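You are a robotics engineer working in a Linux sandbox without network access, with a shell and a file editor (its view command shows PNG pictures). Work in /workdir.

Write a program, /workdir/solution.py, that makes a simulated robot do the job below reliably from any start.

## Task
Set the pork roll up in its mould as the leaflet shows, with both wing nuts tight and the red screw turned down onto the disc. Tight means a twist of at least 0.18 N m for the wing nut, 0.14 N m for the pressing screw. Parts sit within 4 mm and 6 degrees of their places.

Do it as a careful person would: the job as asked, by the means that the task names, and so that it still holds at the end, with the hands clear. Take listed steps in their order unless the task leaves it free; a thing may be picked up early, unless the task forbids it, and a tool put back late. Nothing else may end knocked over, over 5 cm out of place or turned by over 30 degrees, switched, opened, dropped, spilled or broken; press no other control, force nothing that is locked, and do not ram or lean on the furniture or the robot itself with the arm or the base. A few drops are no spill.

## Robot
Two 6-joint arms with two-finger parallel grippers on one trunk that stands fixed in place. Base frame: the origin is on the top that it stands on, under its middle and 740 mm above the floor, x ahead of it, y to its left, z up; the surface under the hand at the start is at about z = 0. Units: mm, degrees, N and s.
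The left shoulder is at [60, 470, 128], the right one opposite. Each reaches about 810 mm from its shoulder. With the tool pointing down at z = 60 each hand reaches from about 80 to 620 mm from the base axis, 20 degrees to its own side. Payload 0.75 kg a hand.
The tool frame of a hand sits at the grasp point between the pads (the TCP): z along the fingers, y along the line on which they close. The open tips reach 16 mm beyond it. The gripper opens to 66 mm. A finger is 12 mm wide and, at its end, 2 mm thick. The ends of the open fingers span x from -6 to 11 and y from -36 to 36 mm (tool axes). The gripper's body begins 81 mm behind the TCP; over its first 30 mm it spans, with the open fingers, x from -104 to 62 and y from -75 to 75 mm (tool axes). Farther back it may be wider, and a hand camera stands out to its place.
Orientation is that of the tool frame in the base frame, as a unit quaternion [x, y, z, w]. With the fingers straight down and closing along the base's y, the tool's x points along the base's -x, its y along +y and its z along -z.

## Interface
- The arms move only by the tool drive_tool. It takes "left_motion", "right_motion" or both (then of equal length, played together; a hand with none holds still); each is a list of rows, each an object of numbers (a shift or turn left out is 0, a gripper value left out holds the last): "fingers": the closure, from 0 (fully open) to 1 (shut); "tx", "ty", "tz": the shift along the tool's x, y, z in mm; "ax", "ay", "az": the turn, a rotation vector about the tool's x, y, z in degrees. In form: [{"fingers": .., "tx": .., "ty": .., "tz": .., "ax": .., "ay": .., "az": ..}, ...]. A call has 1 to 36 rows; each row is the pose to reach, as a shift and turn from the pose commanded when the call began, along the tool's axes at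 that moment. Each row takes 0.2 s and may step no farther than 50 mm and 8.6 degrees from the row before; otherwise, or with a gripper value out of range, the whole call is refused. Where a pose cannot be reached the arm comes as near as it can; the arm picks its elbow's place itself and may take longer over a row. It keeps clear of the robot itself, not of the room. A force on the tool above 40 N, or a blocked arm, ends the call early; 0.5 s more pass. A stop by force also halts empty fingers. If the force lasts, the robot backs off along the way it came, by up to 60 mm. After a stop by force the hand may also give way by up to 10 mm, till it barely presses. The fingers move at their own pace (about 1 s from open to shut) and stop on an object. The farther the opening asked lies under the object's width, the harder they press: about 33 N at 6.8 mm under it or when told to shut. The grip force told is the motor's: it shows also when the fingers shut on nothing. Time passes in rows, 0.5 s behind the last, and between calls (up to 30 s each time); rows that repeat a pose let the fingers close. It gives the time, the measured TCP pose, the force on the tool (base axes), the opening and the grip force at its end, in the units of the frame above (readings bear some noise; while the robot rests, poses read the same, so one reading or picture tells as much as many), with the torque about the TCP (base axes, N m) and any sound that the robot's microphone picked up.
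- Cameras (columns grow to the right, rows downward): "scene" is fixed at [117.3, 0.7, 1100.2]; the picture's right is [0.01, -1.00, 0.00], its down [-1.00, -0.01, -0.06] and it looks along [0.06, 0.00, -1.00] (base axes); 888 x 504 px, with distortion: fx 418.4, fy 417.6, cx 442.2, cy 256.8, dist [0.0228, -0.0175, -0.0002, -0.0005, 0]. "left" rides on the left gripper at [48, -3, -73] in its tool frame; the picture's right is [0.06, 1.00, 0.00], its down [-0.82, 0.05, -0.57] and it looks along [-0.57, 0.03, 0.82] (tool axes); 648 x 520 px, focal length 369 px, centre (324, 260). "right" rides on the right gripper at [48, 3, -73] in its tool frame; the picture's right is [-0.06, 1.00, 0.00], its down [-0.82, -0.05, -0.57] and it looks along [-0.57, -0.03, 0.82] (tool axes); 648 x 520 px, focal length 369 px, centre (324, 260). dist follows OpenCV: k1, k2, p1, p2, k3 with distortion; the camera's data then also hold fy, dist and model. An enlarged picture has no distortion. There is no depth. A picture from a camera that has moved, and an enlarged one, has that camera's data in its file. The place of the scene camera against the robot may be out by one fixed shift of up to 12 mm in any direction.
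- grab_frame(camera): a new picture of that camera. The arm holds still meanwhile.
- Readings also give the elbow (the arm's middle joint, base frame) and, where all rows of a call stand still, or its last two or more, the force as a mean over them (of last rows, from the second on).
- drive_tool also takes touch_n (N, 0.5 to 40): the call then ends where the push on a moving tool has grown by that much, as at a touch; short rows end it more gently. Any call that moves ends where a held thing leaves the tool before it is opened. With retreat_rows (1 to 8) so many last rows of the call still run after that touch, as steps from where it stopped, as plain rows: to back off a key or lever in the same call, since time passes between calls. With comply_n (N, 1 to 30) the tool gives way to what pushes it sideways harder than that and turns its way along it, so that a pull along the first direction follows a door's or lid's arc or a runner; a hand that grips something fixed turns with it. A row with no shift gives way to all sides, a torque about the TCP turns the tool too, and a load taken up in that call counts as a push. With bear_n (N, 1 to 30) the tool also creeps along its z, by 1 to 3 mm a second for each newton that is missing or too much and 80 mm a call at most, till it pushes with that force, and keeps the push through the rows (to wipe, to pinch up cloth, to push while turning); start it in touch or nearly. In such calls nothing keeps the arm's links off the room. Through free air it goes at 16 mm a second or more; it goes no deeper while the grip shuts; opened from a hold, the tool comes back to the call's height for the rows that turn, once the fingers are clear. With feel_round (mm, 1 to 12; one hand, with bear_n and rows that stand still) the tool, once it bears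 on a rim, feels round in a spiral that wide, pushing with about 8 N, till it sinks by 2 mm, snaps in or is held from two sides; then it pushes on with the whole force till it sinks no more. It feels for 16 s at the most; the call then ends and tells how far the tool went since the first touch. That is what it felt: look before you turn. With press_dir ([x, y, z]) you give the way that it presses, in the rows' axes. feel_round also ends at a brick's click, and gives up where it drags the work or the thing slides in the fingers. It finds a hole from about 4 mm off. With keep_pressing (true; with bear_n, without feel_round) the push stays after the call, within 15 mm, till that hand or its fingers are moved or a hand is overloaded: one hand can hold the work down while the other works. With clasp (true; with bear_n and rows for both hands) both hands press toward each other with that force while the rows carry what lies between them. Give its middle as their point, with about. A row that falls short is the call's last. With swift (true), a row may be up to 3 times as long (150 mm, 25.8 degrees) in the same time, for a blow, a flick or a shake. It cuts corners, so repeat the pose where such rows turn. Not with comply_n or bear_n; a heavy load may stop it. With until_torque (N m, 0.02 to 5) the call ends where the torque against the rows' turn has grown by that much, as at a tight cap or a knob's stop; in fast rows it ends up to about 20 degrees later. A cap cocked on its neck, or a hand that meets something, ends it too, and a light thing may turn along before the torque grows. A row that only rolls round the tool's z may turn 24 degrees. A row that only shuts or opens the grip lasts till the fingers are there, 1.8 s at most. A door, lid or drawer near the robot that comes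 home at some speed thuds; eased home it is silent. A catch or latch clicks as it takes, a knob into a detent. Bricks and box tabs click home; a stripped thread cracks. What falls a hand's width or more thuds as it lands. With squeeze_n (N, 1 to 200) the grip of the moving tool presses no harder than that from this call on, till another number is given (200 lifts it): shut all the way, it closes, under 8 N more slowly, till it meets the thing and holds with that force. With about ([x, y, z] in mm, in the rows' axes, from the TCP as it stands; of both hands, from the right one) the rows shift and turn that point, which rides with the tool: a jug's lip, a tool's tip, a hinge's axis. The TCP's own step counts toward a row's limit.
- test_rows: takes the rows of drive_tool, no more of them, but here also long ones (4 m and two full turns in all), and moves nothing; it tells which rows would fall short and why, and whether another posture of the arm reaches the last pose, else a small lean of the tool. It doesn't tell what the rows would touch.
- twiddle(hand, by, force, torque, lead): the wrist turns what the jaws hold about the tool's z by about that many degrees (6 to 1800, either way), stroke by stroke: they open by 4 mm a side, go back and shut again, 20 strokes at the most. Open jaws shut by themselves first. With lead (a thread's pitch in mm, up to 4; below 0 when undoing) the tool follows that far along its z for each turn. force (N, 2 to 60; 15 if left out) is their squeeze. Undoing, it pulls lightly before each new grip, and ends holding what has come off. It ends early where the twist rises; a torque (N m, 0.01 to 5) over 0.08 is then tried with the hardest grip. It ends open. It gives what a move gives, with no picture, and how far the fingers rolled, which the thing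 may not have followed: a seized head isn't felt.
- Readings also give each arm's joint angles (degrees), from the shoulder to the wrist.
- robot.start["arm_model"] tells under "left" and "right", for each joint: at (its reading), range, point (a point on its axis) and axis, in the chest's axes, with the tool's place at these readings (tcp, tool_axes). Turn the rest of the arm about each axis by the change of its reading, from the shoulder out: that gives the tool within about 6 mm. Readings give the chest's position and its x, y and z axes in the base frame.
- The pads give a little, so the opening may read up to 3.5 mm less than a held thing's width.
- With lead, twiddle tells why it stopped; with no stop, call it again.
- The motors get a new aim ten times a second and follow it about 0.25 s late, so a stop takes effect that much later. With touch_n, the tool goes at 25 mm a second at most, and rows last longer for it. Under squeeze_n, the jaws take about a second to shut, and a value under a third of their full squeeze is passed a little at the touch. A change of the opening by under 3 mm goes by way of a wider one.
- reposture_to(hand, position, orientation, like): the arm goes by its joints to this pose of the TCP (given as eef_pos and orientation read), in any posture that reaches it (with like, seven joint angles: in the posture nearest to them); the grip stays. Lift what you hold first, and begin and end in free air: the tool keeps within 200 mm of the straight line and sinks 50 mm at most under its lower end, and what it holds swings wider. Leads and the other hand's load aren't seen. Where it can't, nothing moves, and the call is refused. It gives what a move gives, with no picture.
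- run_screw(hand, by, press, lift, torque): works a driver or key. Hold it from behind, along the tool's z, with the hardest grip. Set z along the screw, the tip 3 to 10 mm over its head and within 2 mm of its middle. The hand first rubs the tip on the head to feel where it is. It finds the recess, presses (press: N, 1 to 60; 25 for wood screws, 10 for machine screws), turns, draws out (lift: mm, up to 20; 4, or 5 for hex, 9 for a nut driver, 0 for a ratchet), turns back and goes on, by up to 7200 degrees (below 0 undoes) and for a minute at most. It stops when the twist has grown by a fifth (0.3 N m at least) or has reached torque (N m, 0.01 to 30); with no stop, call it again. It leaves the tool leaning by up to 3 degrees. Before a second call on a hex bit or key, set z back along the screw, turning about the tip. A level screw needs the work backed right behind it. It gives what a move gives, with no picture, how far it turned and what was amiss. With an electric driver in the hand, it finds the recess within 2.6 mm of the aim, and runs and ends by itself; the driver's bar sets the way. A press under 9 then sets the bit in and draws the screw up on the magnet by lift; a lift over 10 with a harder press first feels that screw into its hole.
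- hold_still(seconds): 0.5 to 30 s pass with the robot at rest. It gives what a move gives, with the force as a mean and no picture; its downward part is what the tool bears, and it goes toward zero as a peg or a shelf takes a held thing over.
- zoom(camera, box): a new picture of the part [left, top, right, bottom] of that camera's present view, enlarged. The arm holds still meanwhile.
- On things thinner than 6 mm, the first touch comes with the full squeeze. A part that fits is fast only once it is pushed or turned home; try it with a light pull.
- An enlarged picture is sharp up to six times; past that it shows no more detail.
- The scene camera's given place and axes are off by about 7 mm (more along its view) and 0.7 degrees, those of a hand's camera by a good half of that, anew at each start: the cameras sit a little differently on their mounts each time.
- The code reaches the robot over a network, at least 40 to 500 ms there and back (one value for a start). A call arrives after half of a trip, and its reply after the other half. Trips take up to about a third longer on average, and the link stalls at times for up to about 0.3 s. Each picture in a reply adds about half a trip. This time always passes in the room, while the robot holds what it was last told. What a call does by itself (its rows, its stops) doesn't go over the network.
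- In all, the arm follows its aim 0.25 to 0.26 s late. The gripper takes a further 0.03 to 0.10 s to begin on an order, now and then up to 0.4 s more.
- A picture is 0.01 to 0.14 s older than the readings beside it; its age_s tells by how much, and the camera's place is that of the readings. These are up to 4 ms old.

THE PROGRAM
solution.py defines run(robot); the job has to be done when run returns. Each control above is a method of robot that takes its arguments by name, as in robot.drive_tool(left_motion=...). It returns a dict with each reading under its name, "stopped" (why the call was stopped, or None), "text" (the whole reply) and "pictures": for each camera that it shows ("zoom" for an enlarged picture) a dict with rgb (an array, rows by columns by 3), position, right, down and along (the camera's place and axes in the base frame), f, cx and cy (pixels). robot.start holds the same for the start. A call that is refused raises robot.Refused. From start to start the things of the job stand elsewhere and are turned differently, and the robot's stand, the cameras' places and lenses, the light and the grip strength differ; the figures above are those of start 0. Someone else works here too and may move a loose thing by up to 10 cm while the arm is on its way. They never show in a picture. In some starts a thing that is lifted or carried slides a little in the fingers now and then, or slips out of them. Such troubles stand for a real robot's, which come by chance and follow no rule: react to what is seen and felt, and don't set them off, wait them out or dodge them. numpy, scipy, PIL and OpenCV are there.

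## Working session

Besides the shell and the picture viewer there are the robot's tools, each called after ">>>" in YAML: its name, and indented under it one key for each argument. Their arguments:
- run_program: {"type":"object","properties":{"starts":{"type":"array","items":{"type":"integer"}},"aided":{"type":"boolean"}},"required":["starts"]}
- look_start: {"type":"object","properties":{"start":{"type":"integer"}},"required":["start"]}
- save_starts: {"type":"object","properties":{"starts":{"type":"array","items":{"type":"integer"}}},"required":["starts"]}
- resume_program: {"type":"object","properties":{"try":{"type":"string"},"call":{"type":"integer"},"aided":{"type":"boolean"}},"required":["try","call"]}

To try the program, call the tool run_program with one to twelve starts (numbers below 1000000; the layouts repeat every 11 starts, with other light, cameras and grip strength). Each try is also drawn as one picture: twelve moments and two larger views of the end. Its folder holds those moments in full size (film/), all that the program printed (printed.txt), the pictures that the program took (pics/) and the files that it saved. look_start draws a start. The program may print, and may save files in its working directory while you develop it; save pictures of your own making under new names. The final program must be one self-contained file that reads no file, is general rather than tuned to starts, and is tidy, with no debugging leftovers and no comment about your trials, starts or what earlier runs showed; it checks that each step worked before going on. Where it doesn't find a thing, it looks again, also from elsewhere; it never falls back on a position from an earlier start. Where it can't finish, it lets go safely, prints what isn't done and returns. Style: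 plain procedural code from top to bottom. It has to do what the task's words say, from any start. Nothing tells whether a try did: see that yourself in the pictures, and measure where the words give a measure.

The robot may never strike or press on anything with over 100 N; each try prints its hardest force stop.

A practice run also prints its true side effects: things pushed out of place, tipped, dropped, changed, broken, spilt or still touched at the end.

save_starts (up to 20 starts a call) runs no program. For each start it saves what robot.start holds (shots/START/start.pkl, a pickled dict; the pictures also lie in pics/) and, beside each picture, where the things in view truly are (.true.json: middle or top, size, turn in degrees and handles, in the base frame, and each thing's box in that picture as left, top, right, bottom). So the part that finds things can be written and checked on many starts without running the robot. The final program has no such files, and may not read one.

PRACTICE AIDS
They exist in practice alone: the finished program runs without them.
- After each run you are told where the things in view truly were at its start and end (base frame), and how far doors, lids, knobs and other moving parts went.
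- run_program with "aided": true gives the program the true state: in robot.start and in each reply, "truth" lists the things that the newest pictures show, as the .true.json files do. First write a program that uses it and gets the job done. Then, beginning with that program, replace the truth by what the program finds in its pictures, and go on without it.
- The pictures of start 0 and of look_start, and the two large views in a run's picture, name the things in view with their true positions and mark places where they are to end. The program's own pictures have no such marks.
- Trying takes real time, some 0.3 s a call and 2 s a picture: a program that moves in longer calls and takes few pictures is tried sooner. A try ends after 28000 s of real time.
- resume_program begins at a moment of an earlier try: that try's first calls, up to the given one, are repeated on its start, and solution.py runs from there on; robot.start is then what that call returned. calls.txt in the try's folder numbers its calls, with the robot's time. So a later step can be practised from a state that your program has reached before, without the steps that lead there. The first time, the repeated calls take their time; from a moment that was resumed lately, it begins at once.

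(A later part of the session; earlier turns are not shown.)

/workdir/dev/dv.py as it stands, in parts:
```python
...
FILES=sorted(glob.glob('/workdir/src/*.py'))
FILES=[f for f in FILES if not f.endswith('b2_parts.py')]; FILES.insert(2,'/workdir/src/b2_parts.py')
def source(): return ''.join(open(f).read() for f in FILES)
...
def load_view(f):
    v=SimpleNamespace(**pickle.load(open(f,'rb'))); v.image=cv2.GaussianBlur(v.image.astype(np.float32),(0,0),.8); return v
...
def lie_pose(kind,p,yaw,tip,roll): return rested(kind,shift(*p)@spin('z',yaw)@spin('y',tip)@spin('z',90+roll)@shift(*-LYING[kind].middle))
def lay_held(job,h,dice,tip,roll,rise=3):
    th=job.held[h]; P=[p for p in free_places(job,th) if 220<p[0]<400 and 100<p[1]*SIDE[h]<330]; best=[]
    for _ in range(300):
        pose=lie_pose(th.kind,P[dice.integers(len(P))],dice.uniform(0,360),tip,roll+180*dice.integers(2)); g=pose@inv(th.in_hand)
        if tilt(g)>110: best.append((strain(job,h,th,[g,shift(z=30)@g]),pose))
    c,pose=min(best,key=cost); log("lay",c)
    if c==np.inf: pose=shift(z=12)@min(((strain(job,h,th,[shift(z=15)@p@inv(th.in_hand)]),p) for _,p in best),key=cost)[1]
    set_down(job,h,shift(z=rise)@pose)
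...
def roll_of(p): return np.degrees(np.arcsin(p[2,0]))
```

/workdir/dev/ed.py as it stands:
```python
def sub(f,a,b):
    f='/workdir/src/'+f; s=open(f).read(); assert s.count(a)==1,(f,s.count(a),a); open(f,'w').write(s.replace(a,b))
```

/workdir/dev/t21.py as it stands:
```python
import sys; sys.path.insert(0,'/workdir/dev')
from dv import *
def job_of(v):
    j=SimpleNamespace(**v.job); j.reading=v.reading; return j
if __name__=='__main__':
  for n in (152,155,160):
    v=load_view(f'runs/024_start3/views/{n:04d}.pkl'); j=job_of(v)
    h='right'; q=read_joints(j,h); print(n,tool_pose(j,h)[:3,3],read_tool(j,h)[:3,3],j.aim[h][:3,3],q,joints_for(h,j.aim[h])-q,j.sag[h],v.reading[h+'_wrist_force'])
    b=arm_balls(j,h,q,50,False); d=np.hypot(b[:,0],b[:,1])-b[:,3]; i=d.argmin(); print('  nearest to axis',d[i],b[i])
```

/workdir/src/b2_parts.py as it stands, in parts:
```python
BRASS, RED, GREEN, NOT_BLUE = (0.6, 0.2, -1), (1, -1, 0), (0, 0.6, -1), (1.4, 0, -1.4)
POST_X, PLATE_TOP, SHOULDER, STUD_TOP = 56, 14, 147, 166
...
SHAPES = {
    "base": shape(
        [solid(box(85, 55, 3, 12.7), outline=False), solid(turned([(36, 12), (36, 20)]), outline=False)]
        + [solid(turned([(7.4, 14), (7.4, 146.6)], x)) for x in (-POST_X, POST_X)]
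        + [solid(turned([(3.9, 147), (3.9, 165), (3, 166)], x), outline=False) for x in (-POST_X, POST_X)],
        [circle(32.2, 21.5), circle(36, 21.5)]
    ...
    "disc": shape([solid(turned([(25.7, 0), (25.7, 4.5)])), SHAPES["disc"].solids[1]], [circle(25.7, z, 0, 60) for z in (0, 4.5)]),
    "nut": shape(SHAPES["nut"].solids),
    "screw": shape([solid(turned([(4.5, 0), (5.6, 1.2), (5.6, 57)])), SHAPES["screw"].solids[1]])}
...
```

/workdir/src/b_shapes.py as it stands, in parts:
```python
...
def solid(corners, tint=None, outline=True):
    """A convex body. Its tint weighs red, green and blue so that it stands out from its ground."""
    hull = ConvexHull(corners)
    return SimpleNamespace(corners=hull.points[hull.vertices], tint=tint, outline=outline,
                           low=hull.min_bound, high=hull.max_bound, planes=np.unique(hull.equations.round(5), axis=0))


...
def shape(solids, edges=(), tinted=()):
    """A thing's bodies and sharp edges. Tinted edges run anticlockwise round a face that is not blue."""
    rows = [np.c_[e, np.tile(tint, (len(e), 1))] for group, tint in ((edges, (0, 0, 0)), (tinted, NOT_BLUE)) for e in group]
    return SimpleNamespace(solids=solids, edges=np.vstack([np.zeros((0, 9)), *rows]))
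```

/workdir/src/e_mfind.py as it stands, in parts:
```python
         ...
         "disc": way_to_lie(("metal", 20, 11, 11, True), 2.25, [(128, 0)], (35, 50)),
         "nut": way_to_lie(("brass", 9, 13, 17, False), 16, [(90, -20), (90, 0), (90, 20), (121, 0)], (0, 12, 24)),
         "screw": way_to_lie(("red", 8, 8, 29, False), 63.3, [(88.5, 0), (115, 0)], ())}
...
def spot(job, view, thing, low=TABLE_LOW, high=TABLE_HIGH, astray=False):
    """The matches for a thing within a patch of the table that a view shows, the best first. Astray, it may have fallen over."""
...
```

View /workdir/v/a.png

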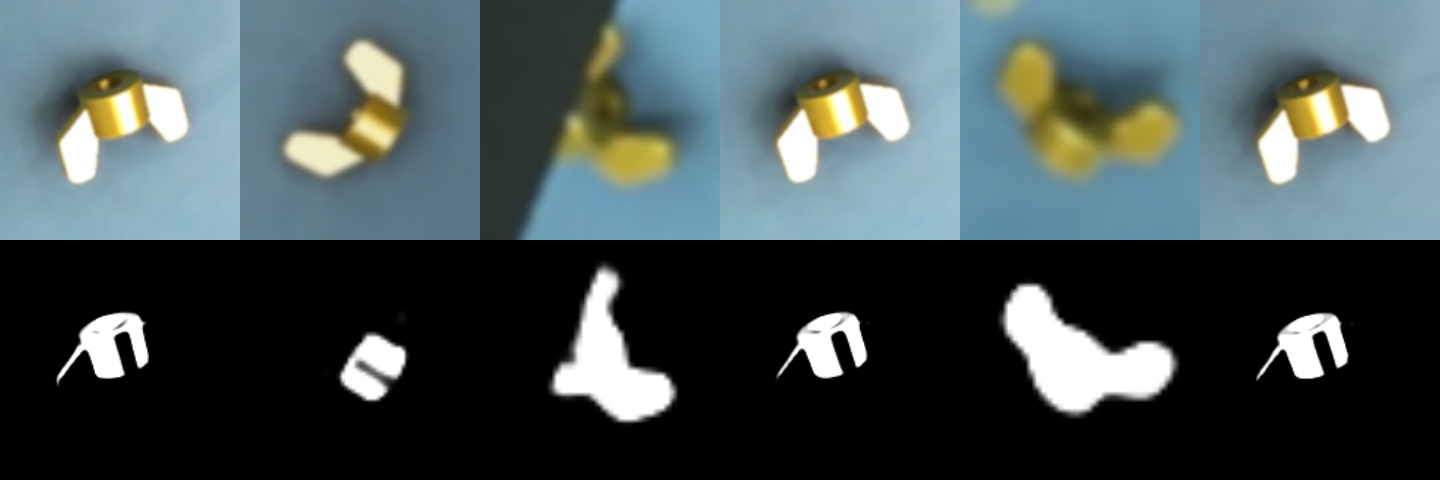

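```bash
cd /workdir; python3 - <<'E'
import sys; sys.path.insert(0,'dev')
from ed import sub
sub('e_mfind.py','("brass", 9, 13, 17, False)','("brass", 9, 9, 9, True)')
sub('b2_parts.py','''"nut": shape(SHAPES["nut"].solids),''','''"nut": shape([solid(body.corners, GLINTING_BRASS) for body in SHAPES["nut"].solids]),''')
sub('b2_parts.py','''BRASS, RED, GREEN, NOT_BLUE = (0.6, 0.2, -1), (1, -1, 0),''','''BRASS, GLINTING_BRASS, RED, GREEN, NOT_BLUE = (0.6, 0.2, -1), (0.9, 0.1, -0.8), (1, -1, 0),''')
E
python3 - <<'E'
import sys; sys.path.insert(0,'/workdir/dev')
from t21 import *
import dv
dv.log=lambda *a: print(*a)
for n in (66,68,84,89):
    v=load_view(f'runs/032_start0/views/{n:04d}.pkl'); j=job_of(v); j.base,j.block=j.things[:2]
    m=spot(j,v,j.things[6],(190,-360),(370,-180),True); print([round(roll_of(x.pose)) for x in m])
E
sed -i 's/def lay_held(job,h,dice,tip,roll,rise=3)/def lay_held(job,h,dice,tip,roll,rise=8)/' dev/dv.py
```

```text
spot nut 0.90 0.31 n68 275,-271 t0 | 1.55 0.80 n51 273,-277 t88
[-20]
spot nut 1.05 0.47 n40 275,-270 t0 | 1.63 0.86 n22 273,-277 t90
[-21]
spot nut 0.85 0.29 n66 276,-272 t0 | 1.51 0.76 n50 273,-277 t88
[-21]
spot nut 1.20 0.49 n37 281,-267 t0 | 0.79 0.38 n24 269,-241 t0 | 1.62 0.94 n16 273,-276 t89 | 1.50 0.94 n16 273,-276 t89
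[-18, -17, 0]
```

>>> run_program:
  starts: [0]
  aided: true

```text
start 0: the program ran to its end; ended at 561 s after 204 calls; force stops 7, the hardest at 48 N; side effects: gio nut1 is still touched; picture: runs/033_start0/film.png
truly, at the start (base frame, mm): mould tube middle [361.0, 149.0, 55.0], turned -126.0 degrees; wrapped pork roll middle [143.0, 337.0, 50.0], turned -74.0 degrees; pressing disc middle [248.0, 297.0, 13.0], turned -60.0 degrees; mould crossbar middle [333.0, -76.0, 5.0], turned -85.0 degrees; wing nut middle [251.0, -142.0, 12.0], turned -112.0 degrees; wing nut middle [162.0, -237.0, 12.0], turned -79.0 degrees; pressing screw middle [193.0, -375.0, 44.0], turned -128.0 degrees; mould base middle [240.0, 40.0, 83.0], turned -90.0 degrees; screw block middle [193.0, -375.0, 18.0], turned -128.0 degrees; leaflet middle [706.0, -51.0, 133.0], turned -91.0 degrees
truly, at the end (base frame, mm): mould tube middle [361.0, 149.0, 55.0], turned -126.0 degrees; wrapped pork roll middle [143.0, 337.0, 50.0], turned -74.0 degrees; pressing disc middle [248.0, 297.0, 13.0], turned -60.0 degrees; mould crossbar middle [337.0, -68.0, 5.0], turned -84.0 degrees; wing nut middle [370.0, -239.0, 26.0], turned -85.0 degrees; wing nut middle [162.0, -237.0, 12.0], turned -79.0 degrees; pressing screw middle [193.0, -375.0, 44.0], turned -128.0 degrees; screw block middle [193.0, -375.0, 18.0], turned -128.0 degrees; mould base middle [240.0, 40.0, 83.0], turned -90.0 degrees; leaflet middle [706.0, -51.0, 133.0], turned -91.0 degrees
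lean 0 fr 0 tip 120 roll -1 True 38.0
lean 0 fr 0 tip 119 roll 2 True 37.8
lean 30 fr 0 tip 119 roll 1 the nut is not in the fingers 48.9 65.8
lean -30 fr 0 tip 121 roll -1 True 37.8
the right hand was stopped: stopped in row 4 (right hand): the force on the tool passed its limit at 48 N (the readings are from after the stop); the commanded pose is now the measured one 37.8 65.8
the right hand was stopped: stopped in row 7 (right hand): the force on the tool passed its limit at 40 N (the readings are from after the stop); the commanded pose is now the measured one 37.8 65.8
the right hand was stopped: stopped in row 7 (right hand): the force on the tool passed its limit at 40 N (the readings are from after the stop); the commanded pose is now the measured one 37.8 65.8
the right hand was stopped: stopped in row 3 (right hand): the force on the tool passed its limit at 43 N (the readings are from after the stop); the commanded pose is now the measured one 37.8 65.8
the right hand was stopped: stopped in row 4 (right hand): the force on the tool passed its limit at 44 N (the readings are from after the stop); the commanded pose is now the measured one 37.8 65.8
the right hand was stopped: stopped in row 2 (right hand): the force on the tool passed its limit at 45 N (the readings are from after the stop); the commanded pose is now the measured one 37.8 65.8
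the right hand does not reach that far 37.8 65.8
lean -45 fr 0 tip 90 roll 19 True 36.8
```

```bash
cd /workdir; grep -E "pressed|shut|lay |set down|in hand" runs/033_start0/log.txt | sed 's/  */ /g; s/ right pos / /; s/ T \[[^]]*\]//' | cut -c1-170 | head -40
```

```text
[51] shut [ 257.07 -147.03 17.65] off [-0.66 -0.67 -2.27] [0.17 0.08 0.04] F [-2. -0.6 2.7] open 37.7 33.1 q6 45.2
[52] in hand (kept 0.38) nut view 52 share 0.73 98 moved [ 0.74 0.42 -1.79 0.01 -0.1 -0.45] at [ 250.38 -143.69 1.86] tilt 0.14
[54] in hand (kept 0.70) nut view 54 share 0.70 97 moved [ 0.07 0.03 -0.1 -0. 0.11 0. ] at [ 250.5 -143.76 27.32] tilt 0.22
[54] lay 1.7325055727343197
[58] set down [ 292.01 -272.56 24.57] off [ 0.21 -1.4 0.41] [-0.26 0.11 0.38] F [-2.6 -1.4 8.1] open 37.6 32.4 q6 152.6
[71] pressed [ 290.87 -260.92 16.9 ] off [0.82 0.5 0.1 ] [ 0.31 -0.19 0.49] F [-1.2 -1.6 18.3] open 51.3 0.0 q6 -15.2
[72] shut [ 287.7 -258.4 17.06] off [-2.35 3.02 0.26] [ 0.22 -0.49 -0.44] F [-3.9 -0.3 17.8] open 38.4 33.4 q6 -15.5
[73] in hand (kept 0.33) nut view 73 share 0.98 81 moved [ 1.01 0.11 -0.81 0.14 -0.17 -3.68] at [ 278.44 -275.33 14.55] tilt 118.90
[75] in hand (kept 0.96) nut view 75 share 0.98 81 moved [-0.17 0.03 0.38 0.07 0.19 -0.05] at [ 278.89 -278.88 34.24] tilt 119.93
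[75] lay 1.3984383525382569
[78] set down [ 350.24 -264.75 26.97] off [ 0.26 0.89 -0.71] [-0. -0.2 0.02] F [ 0.1 -0.6 2. ] open 38.0 33.2 q6 -139.1
[92] pressed [ 346.56 -274.13 17.3 ] off [-0.95 -0.69 0.5 ] [ 0.22 0.04 -0.04] F [-11.4 -6.1 16.9] open 52.2 0.5 q6 29.9
[93] shut [ 347.35 -274.85 17.11] off [-0.16 -1.4 0.31] [0.22 0.04 0.19] F [-11. -6.5 18.4] open 38.0 32.4 q6 29.9
[94] in hand (kept 0.06) nut view 94 share 0.87 82 moved [-1.07 0.22 -0.92 0.02 -1.15 -0.73] at [ 359.52 -273.4 14.51] tilt 119.29
[96] in hand (kept 0.83) nut view 96 share 0.86 80 moved [-0.01 0.03 0.03 0.04 -0.88 -0.22] at [ 360.88 -272.06 36.11] tilt 120.17
[96] lay 0.42185642795406014
[99] set down [ 326.42 -296.61 24.16] off [ 0.2 0.06 -0.7 ] [0.22 0.28 0.24] F [1.4 0. 3.3] open 37.8 32.7 q6 35.1
[112] pressed [ 310.33 -301.72 19.66] off [-0.91 0.62 0.84] [-0.18 -0.25 -0.15] F [-17.9 -6.2 27.4] open 52.9 3.1 q6 98.1
[113] shut [ 310.55 -300.73 19.85] off [-0.7 1.6 1.04] [-0.44 -0.47 -0.67] F [0.9 0.5 0.8] open 48.9 0.0 q6 98.0
[135] pressed [ 324.47 -300.91 16.5 ] off [0.68 0.63 1.09] [-0.08 -0.29 0.31] F [ 4.5 2.2 17.1] open 51.7 0.1 q6 20.9
[136] shut [ 324.25 -302.82 16.53] off [ 0.46 -1.28 1.11] [ 0.06 -0.03 0.23] F [-0.9 -0.9 17.3] open 37.8 32.9 q6 20.6
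[137] in hand (kept 0.35) nut view 137 share 0.68 73 moved [ 0.46 0.54 0.16 0.09 1.33 -2.78] at [ 328.1 -301.93 13.84] tilt 119.22
[139] in hand (kept 0.76) nut view 139 share 0.78 74 moved [ 0.18 -0.02 -0.16 0.15 0.85 0.49] at [ 328.75 -302.57 33.38] tilt 118.50
[139] lay inf
[146] lay inf
[153] lay inf
[160] lay inf
[167] lay inf
[174] lay inf
[181] lay inf
[182] lay inf
[186] set down [ 393.17 -240.17 40.47] off [-0.37 3.24 7.23] [-0.19 -0.91 2.29] F [-14. -1.7 28.4] open 37.8 33.2 q6 59.2
[200] pressed [ 369.87 -242.09 19.17] off [0.7 0.97 1.2 ] [-0.07 -0.1 0.16] F [-6.7 -4.5 16.1] open 51.9 0.1 q6 -156.0
[201] shut [ 370.74 -244.68 19.29] off [ 1.58 -1.62 1.33] [ 0.13 -0.24 0.32] F [ 3.1 -1.6 17.5] open 36.9 32.4 q6 -156.2
[202] in hand (kept 0.36) nut view 202 share 0.78 68 moved [ 0.05 -0.26 -0.31 -0.2 1.31 -1.31] at [ 380.95 -243.95 9.64] tilt 90.96
[204] in hand (kept 0.81) nut view 204 share 0.86 70 moved [-0.1 0.01 0.18 -0.27 -0.07 -0.65] at [ 379.9 -241.75 27.07] tilt 91.06
```

```bash
cd /workdir; ls; ls src dev old; wc -l src/*.py; cat dev/whole.py; cat solution.py
```

```text
dev
old
pics
runs
shots
solution.py
src
start0
v
dev:
D.pkl
__pycache__
dv.py
ed.py
ex1.py
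kin0.py
lib0.py
obs.pkl
obs2.pkl
sheet.py
sumlog.py
t1.py
t10.py
t11.py
t12.py
t13.py
t14.py
t15.py
t16.py
t17.py
t18.py
t19.py
t2.py
t20.py
t21.py
t22.py
t23.py
t3.py
t30.py
t31.py
t4.py
t5.py
t6.py
t7.py
t8.py
t9.py
vis0.py
whole.py

old:
src_023
src_029

src:
a_head.py
b2_parts.py
b_shapes.py
c_fit.py
d_arm.py
e_look.py
e_mfind.py
f_handle.py
f_mould.py
g_take.py
h_turn.py
i_run.py
   78 src/a_head.py
   58 src/b2_parts.py
   48 src/b_shapes.py
  135 src/c_fit.py
  283 src/d_arm.py
  154 src/e_look.py
  211 src/e_mfind.py
  130 src/f_handle.py
   80 src/f_mould.py
  271 src/g_take.py
  118 src/h_turn.py
  123 src/i_run.py
 1689 total
import sys; sys.path.insert(0,'/workdir/dev')
from dv import *
import sys; sys.path.insert(0,'/workdir/dev')
from dv import *
def run(robot):
    job=new_job(robot); get_bearings(job); dice=np.random.default_rng(1)
    th=job.parts[4]
    V=[(0,0,3,20),(0,0,3,20),(30,0,3,20),(-30,0,3,20),(0,.5,3,20),(30,.5,3,20),(-30,.5,3,20),(0,1,3,20),(30,1,3,20),(0,0,3,0),(30,0,3,0),(-45,0,3,20)]
    for lean,fr,press,roll in V:
        try:
            h=holder(job,th)
            if h: lay_held(job,h,dice,90,roll)
            elif not th.fallen: make_lie(job,th,dice,90,roll)
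            if not (look_closely(job,th,th.pose) or search(job,th)): break
            if not th.fallen: print('stands'); continue
            here=footing('nut',th.pose); r=roll_of(th.pose@spin('z',180*((inv(here)@th.pose)[1,0]<0))); opts=[]
            for h in HANDS:
                for turn in TWO_WAYS:
                    g=side_grip(th,turn,lean*(1 if turn==0 else -1)); m=shift(z=9); g=m@spin('x',r*fr)@inv(m)@g
                    low=carried(g,[(x,y,TIP) for x in (-1.6,8.4) for y in (-25,25)])[:,2].min(); g=shift(z=0.5-low)@g
                    opts.append((pick_strain(job,h,th,here@g),h,g))
            c,h,g=min(opts,key=cost)
            if c==np.inf: lean=-lean; print('unreachable'); continue
            PRESS[0]=press; SIDE_GRIPS['nut'].gap=52 if fr==0 else 47
            print('lean',lean,'fr',fr,'tip %.0f roll %.0f'%(tilt(th.pose),r),end=' ')
            print(take(job,h,th,g),opening(job,h))
        except Trouble as e:
            print(e,opening(job,"right"),opening(job,"left")); log('TROUBLE',e); withdraw(job)
            if not holder(job,th): search(job,th)
```

```bash
cd /workdir; cat src/a_head.py src/b_shapes.py src/b2_parts.py
```

```text
"""Sets a pork roll up in its mould: tube, roll, disc, crossbar, wing nuts, pressing screw.

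Units are mm and degrees. Poses are 4x4 matrices in the frame of the table; a part's own
frame has its origin in the middle of its foot, z up and x along its length.
"""
from functools import cache
from itertools import islice
from types import SimpleNamespace

import cv2
import numpy as np
from numpy.linalg import inv, norm
from scipy.optimize import least_squares
from scipy.sparse.csgraph import dijkstra
from scipy.spatial import ConvexHull
from scipy.spatial.transform import Rotation

HANDS = ("left", "right")
OTHER = {"left": "right", "right": "left"}
SIDE = {"left": 1, "right": -1}


# ---------------------------------------------------------------- poses

def frame(position=(0, 0, 0), axes=np.eye(3)):
    pose = np.eye(4)
    pose[:3, :3], pose[:3, 3] = axes, position
    return pose


def shift(x=0, y=0, z=0):
    return frame((x, y, z))


def spin(axis, degrees):
    c, s = np.cos(np.radians(degrees)), np.sin(np.radians(degrees))
    i, j = {"x": (1, 2), "y": (2, 0), "z": (0, 1)}[axis]
    pose = np.eye(4)
    pose[i, i], pose[i, j], pose[j, i], pose[j, j] = c, -s, s, c
    return pose


def from_six(six):
    """The pose for a shift and a rotation vector."""
    return frame(six[:3], cv2.Rodrigues(np.radians(np.array(six[3:6], float)))[0])


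def to_six(pose):
    return np.r_[pose[:3, 3], Rotation.from_matrix(pose[:3, :3]).as_rotvec(degrees=True)]


def carried(pose, points):
    return np.asarray(points, float) @ pose[:3, :3].T + pose[:3, 3]


def heading(vector):
    return np.degrees(np.arctan2(vector[1], vector[0]))


def wrapped(degrees, period=360):
    return (degrees + period / 2) % period - period / 2


def tilt(pose):
    """The angle between a pose's z and the vertical."""
    return np.degrees(np.arccos(np.clip(pose[2, 2], -1, 1)))


def upright(pose, height):
    """A pose stood upright with its foot at a height."""
    return shift(*pose[:2, 3], height) @ spin("z", heading(pose[:, 0]))


def downward(position, yaw=0, lean=0):
    """A tool pose with the fingers down and the camera looking toward yaw."""
    return shift(*position) @ spin("z", yaw) @ spin("y", 180 + lean)


# ---------------------------------------------------------------- shapes

def solid(corners, tint=None, outline=True):
    """A convex body. Its tint weighs red, green and blue so that it stands out from its ground."""
    hull = ConvexHull(corners)
    return SimpleNamespace(corners=hull.points[hull.vertices], tint=tint, outline=outline,
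                           low=hull.min_bound, high=hull.max_bound, planes=np.unique(hull.equations.round(5), axis=0))


def turned(profile, x=0, sides=40):
    """The corners of a round body from its (radius, height) pairs."""
    angles = np.arange(sides) * 2 * np.pi / sides
    return [(x + r * np.cos(a), r * np.sin(a), z) for r, z in profile for a in angles]


def box(half_x, half_y, low, high):
    return [(x, y, z) for x in (-half_x, half_x) for y in (-half_y, half_y) for z in (low, high)]


def rounded_box(half, radius):
    angles = np.radians([0, 30, 60, 90])
    ball = np.array([(np.cos(a) * np.cos(b), np.sin(a) * np.cos(b), np.sin(b)) for a in angles for b in angles])
    corner = np.array(half) - radius + radius * ball
    return np.vstack([corner * signs for signs in box(1, 1, -1, 1)])


def circle(radius, z, x=0, count=36):
    """Points on a sharp edge, each with the edge's direction."""
    a = (np.arange(count) + 0.5) * 2 * np.pi / count
    return np.c_[x + radius * np.cos(a), radius * np.sin(a), 0 * a + z, -np.sin(a), np.cos(a), 0 * a]


def line(start, end, count):
    start, way = np.array(start, float), np.subtract(end, start)
    return np.c_[start + np.outer((np.arange(count) + 0.5) / count, way), np.tile(way / norm(way), (count, 1))]


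def rectangle(half_x, half_y, z, spacing=4):
    corners = [(half_x, -half_y, z), (half_x, half_y, z), (-half_x, half_y, z), (-half_x, -half_y, z)]
    return np.vstack([line(corners[i - 1], corners[i], int(2 * (half_x, half_y)[i % 2] / spacing)) for i in range(4)])


def shape(solids, edges=(), tinted=()):
    """A thing's bodies and sharp edges. Tinted edges run anticlockwise round a face that is not blue."""
    rows = [np.c_[e, np.tile(tint, (len(e), 1))] for group, tint in ((edges, (0, 0, 0)), (tinted, NOT_BLUE)) for e in group]
    return SimpleNamespace(solids=solids, edges=np.vstack([np.zeros((0, 9)), *rows]))


BRASS, GLINTING_BRASS, RED, GREEN, NOT_BLUE = (0.6, 0.2, -1), (0.9, 0.1, -0.8), (1, -1, 0), (0, 0.6, -1), (1.4, 0, -1.4)
POST_X, PLATE_TOP, SHOULDER, STUD_TOP = 56, 14, 147, 166
TUBE_LENGTH, ROLL_LENGTH, DISC_HEIGHT, BAR_HEIGHT, SCREW_FOOT = 110, 100, 26.7, 10, 8
ROUND = ("tube", "roll", "disc")


def wing(side):
    rim = [(7, 2.6), (18.2, 9.1), (19, 10.3), (19.3, 22), (18.2, 23.3), (13.2, 24.1), (12.1, 23.4), (7, 11.6)]
    return [(side * x, y, z) for x, z in rim for y in (-1.8, 1.8)]


SHAPES = {
    "base": shape(
        [solid(box(85, 55, 3, 12.7), outline=False), solid(turned([(36, 12), (36, 20)]), outline=False)]
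        + [solid(turned([(7.4, 14), (7.4, 146.6)], x)) for x in (-POST_X, POST_X)]
        + [solid(turned([(3.9, 147), (3.9, 165), (3, 166)], x), outline=False) for x in (-POST_X, POST_X)],
        [circle(32.2, 21.5), circle(36, 21.5)]
        + [circle(r, z, x, 20) for x in (-POST_X, POST_X) for r, z in ((7.4, 146.65), (3, STUD_TOP))],
        [rectangle(85, 55, 12.7)]),
    "tube": shape([solid(turned([(29.5, 0), (29.5, TUBE_LENGTH)]))], [circle(28.25, TUBE_LENGTH, 0, 60), circle(29.5, TUBE_LENGTH, 0, 60)]),
    "roll": shape([solid(turned([(21, 0), (25, 4), (25, 96), (21, ROLL_LENGTH)]), GREEN)], [circle(21, ROLL_LENGTH)]),
    "disc": shape([solid(turned([(25.7, 0), (25.7, 4.5)]), outline=False), solid(turned([(9, 4.5), (9, 25.7), (8.1, DISC_HEIGHT)]))],
                  [circle(8.1, DISC_HEIGHT, 0, 20)], [circle(25.7, 4.5, 0, 120)]),
    "crossbar": shape([solid(box(72, 14, 0, BAR_HEIGHT), outline=False)],
                      [rectangle(71.95, 13.85, BAR_HEIGHT, 3), circle(6.75, BAR_HEIGHT, 0, 24),
                       circle(5, BAR_HEIGHT, -POST_X, 20), circle(5, BAR_HEIGHT, POST_X, 20)]),
    "nut": shape([solid(turned([(8.5, 0), (9, 0.5), (9, 11.9), (8.5, 12.4)]), BRASS), solid(wing(1), BRASS), solid(wing(-1), BRASS)],
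                 [circle(4.4, 12.4, 0, 20)]),
    "screw": shape([solid(turned([(6, 0), (6, 57)]), outline=False), solid(rounded_box((28.85, 7.25, 8.75), 4.5) + (0, 0, 63.3), RED)]),
    "block": shape([solid(turned([(50, 0), (50, 36)], sides=12))]),
}
FALLEN_SHAPES = {
    "tube": shape(SHAPES["tube"].solids, [circle(29.5, z, 0, 40) for z in (0, TUBE_LENGTH)]),
    "roll": shape(SHAPES["roll"].solids),
    "disc": shape([solid(turned([(25.7, 0), (25.7, 4.5)])), SHAPES["disc"].solids[1]], [circle(25.7, z, 0, 60) for z in (0, 4.5)]),
    "nut": shape([solid(body.corners, GLINTING_BRASS) for body in SHAPES["nut"].solids]),
    "screw": shape([solid(turned([(4.5, 0), (5.6, 1.2), (5.6, 57)])), SHAPES["screw"].solids[1]])}
TUBE_WALL = [solid(carried(spin("z", angle) @ shift(28.4), box(0.6, 7.7, 0, TUBE_LENGTH))) for angle in range(0, 360, 30)]


def finger_edges(opening):
    """The fingers' edges that a hand's own camera sees, in the tool frame."""
    edges = []
    for side in (1, -1):
        far, near, root, back, flank = [(x, side * (opening / 2 + y), z) for x, y, z in (
            (-1.55, 0.08, 16.3), (8.37, 0.08, 16.3), (-22.1, 5.85, -40), (8.37, 1.97, 16.3), (13.65, 13.6, -10))]
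        edges += [line(far, root, 40), line(far, near, 8)[1:-1], line(back, flank, 25)[1:]]
    return shape([], edges)


def finger_screens(opening, tool):
    """The bodies of the fingers, each with its place, as they block the view."""
    blade = [(x, y, 16.5) for x in (-1.6, 8.4) for y in (0, 2.1)] + [(x, y, -30) for x in (-18.5, 17.8) for y in (4.8, 23)]
    heel = [(x, y, z) for x, z in ((-19, -30), (18, -30), (30, -43), (32, -70), (-30, -70)) for y in (6, 27)]
    return [(solid(np.multiply(corners, (1, side, 1))), tool @ shift(y=side * opening / 2))
            for side in (1, -1) for corners in (blade, heel)]
```

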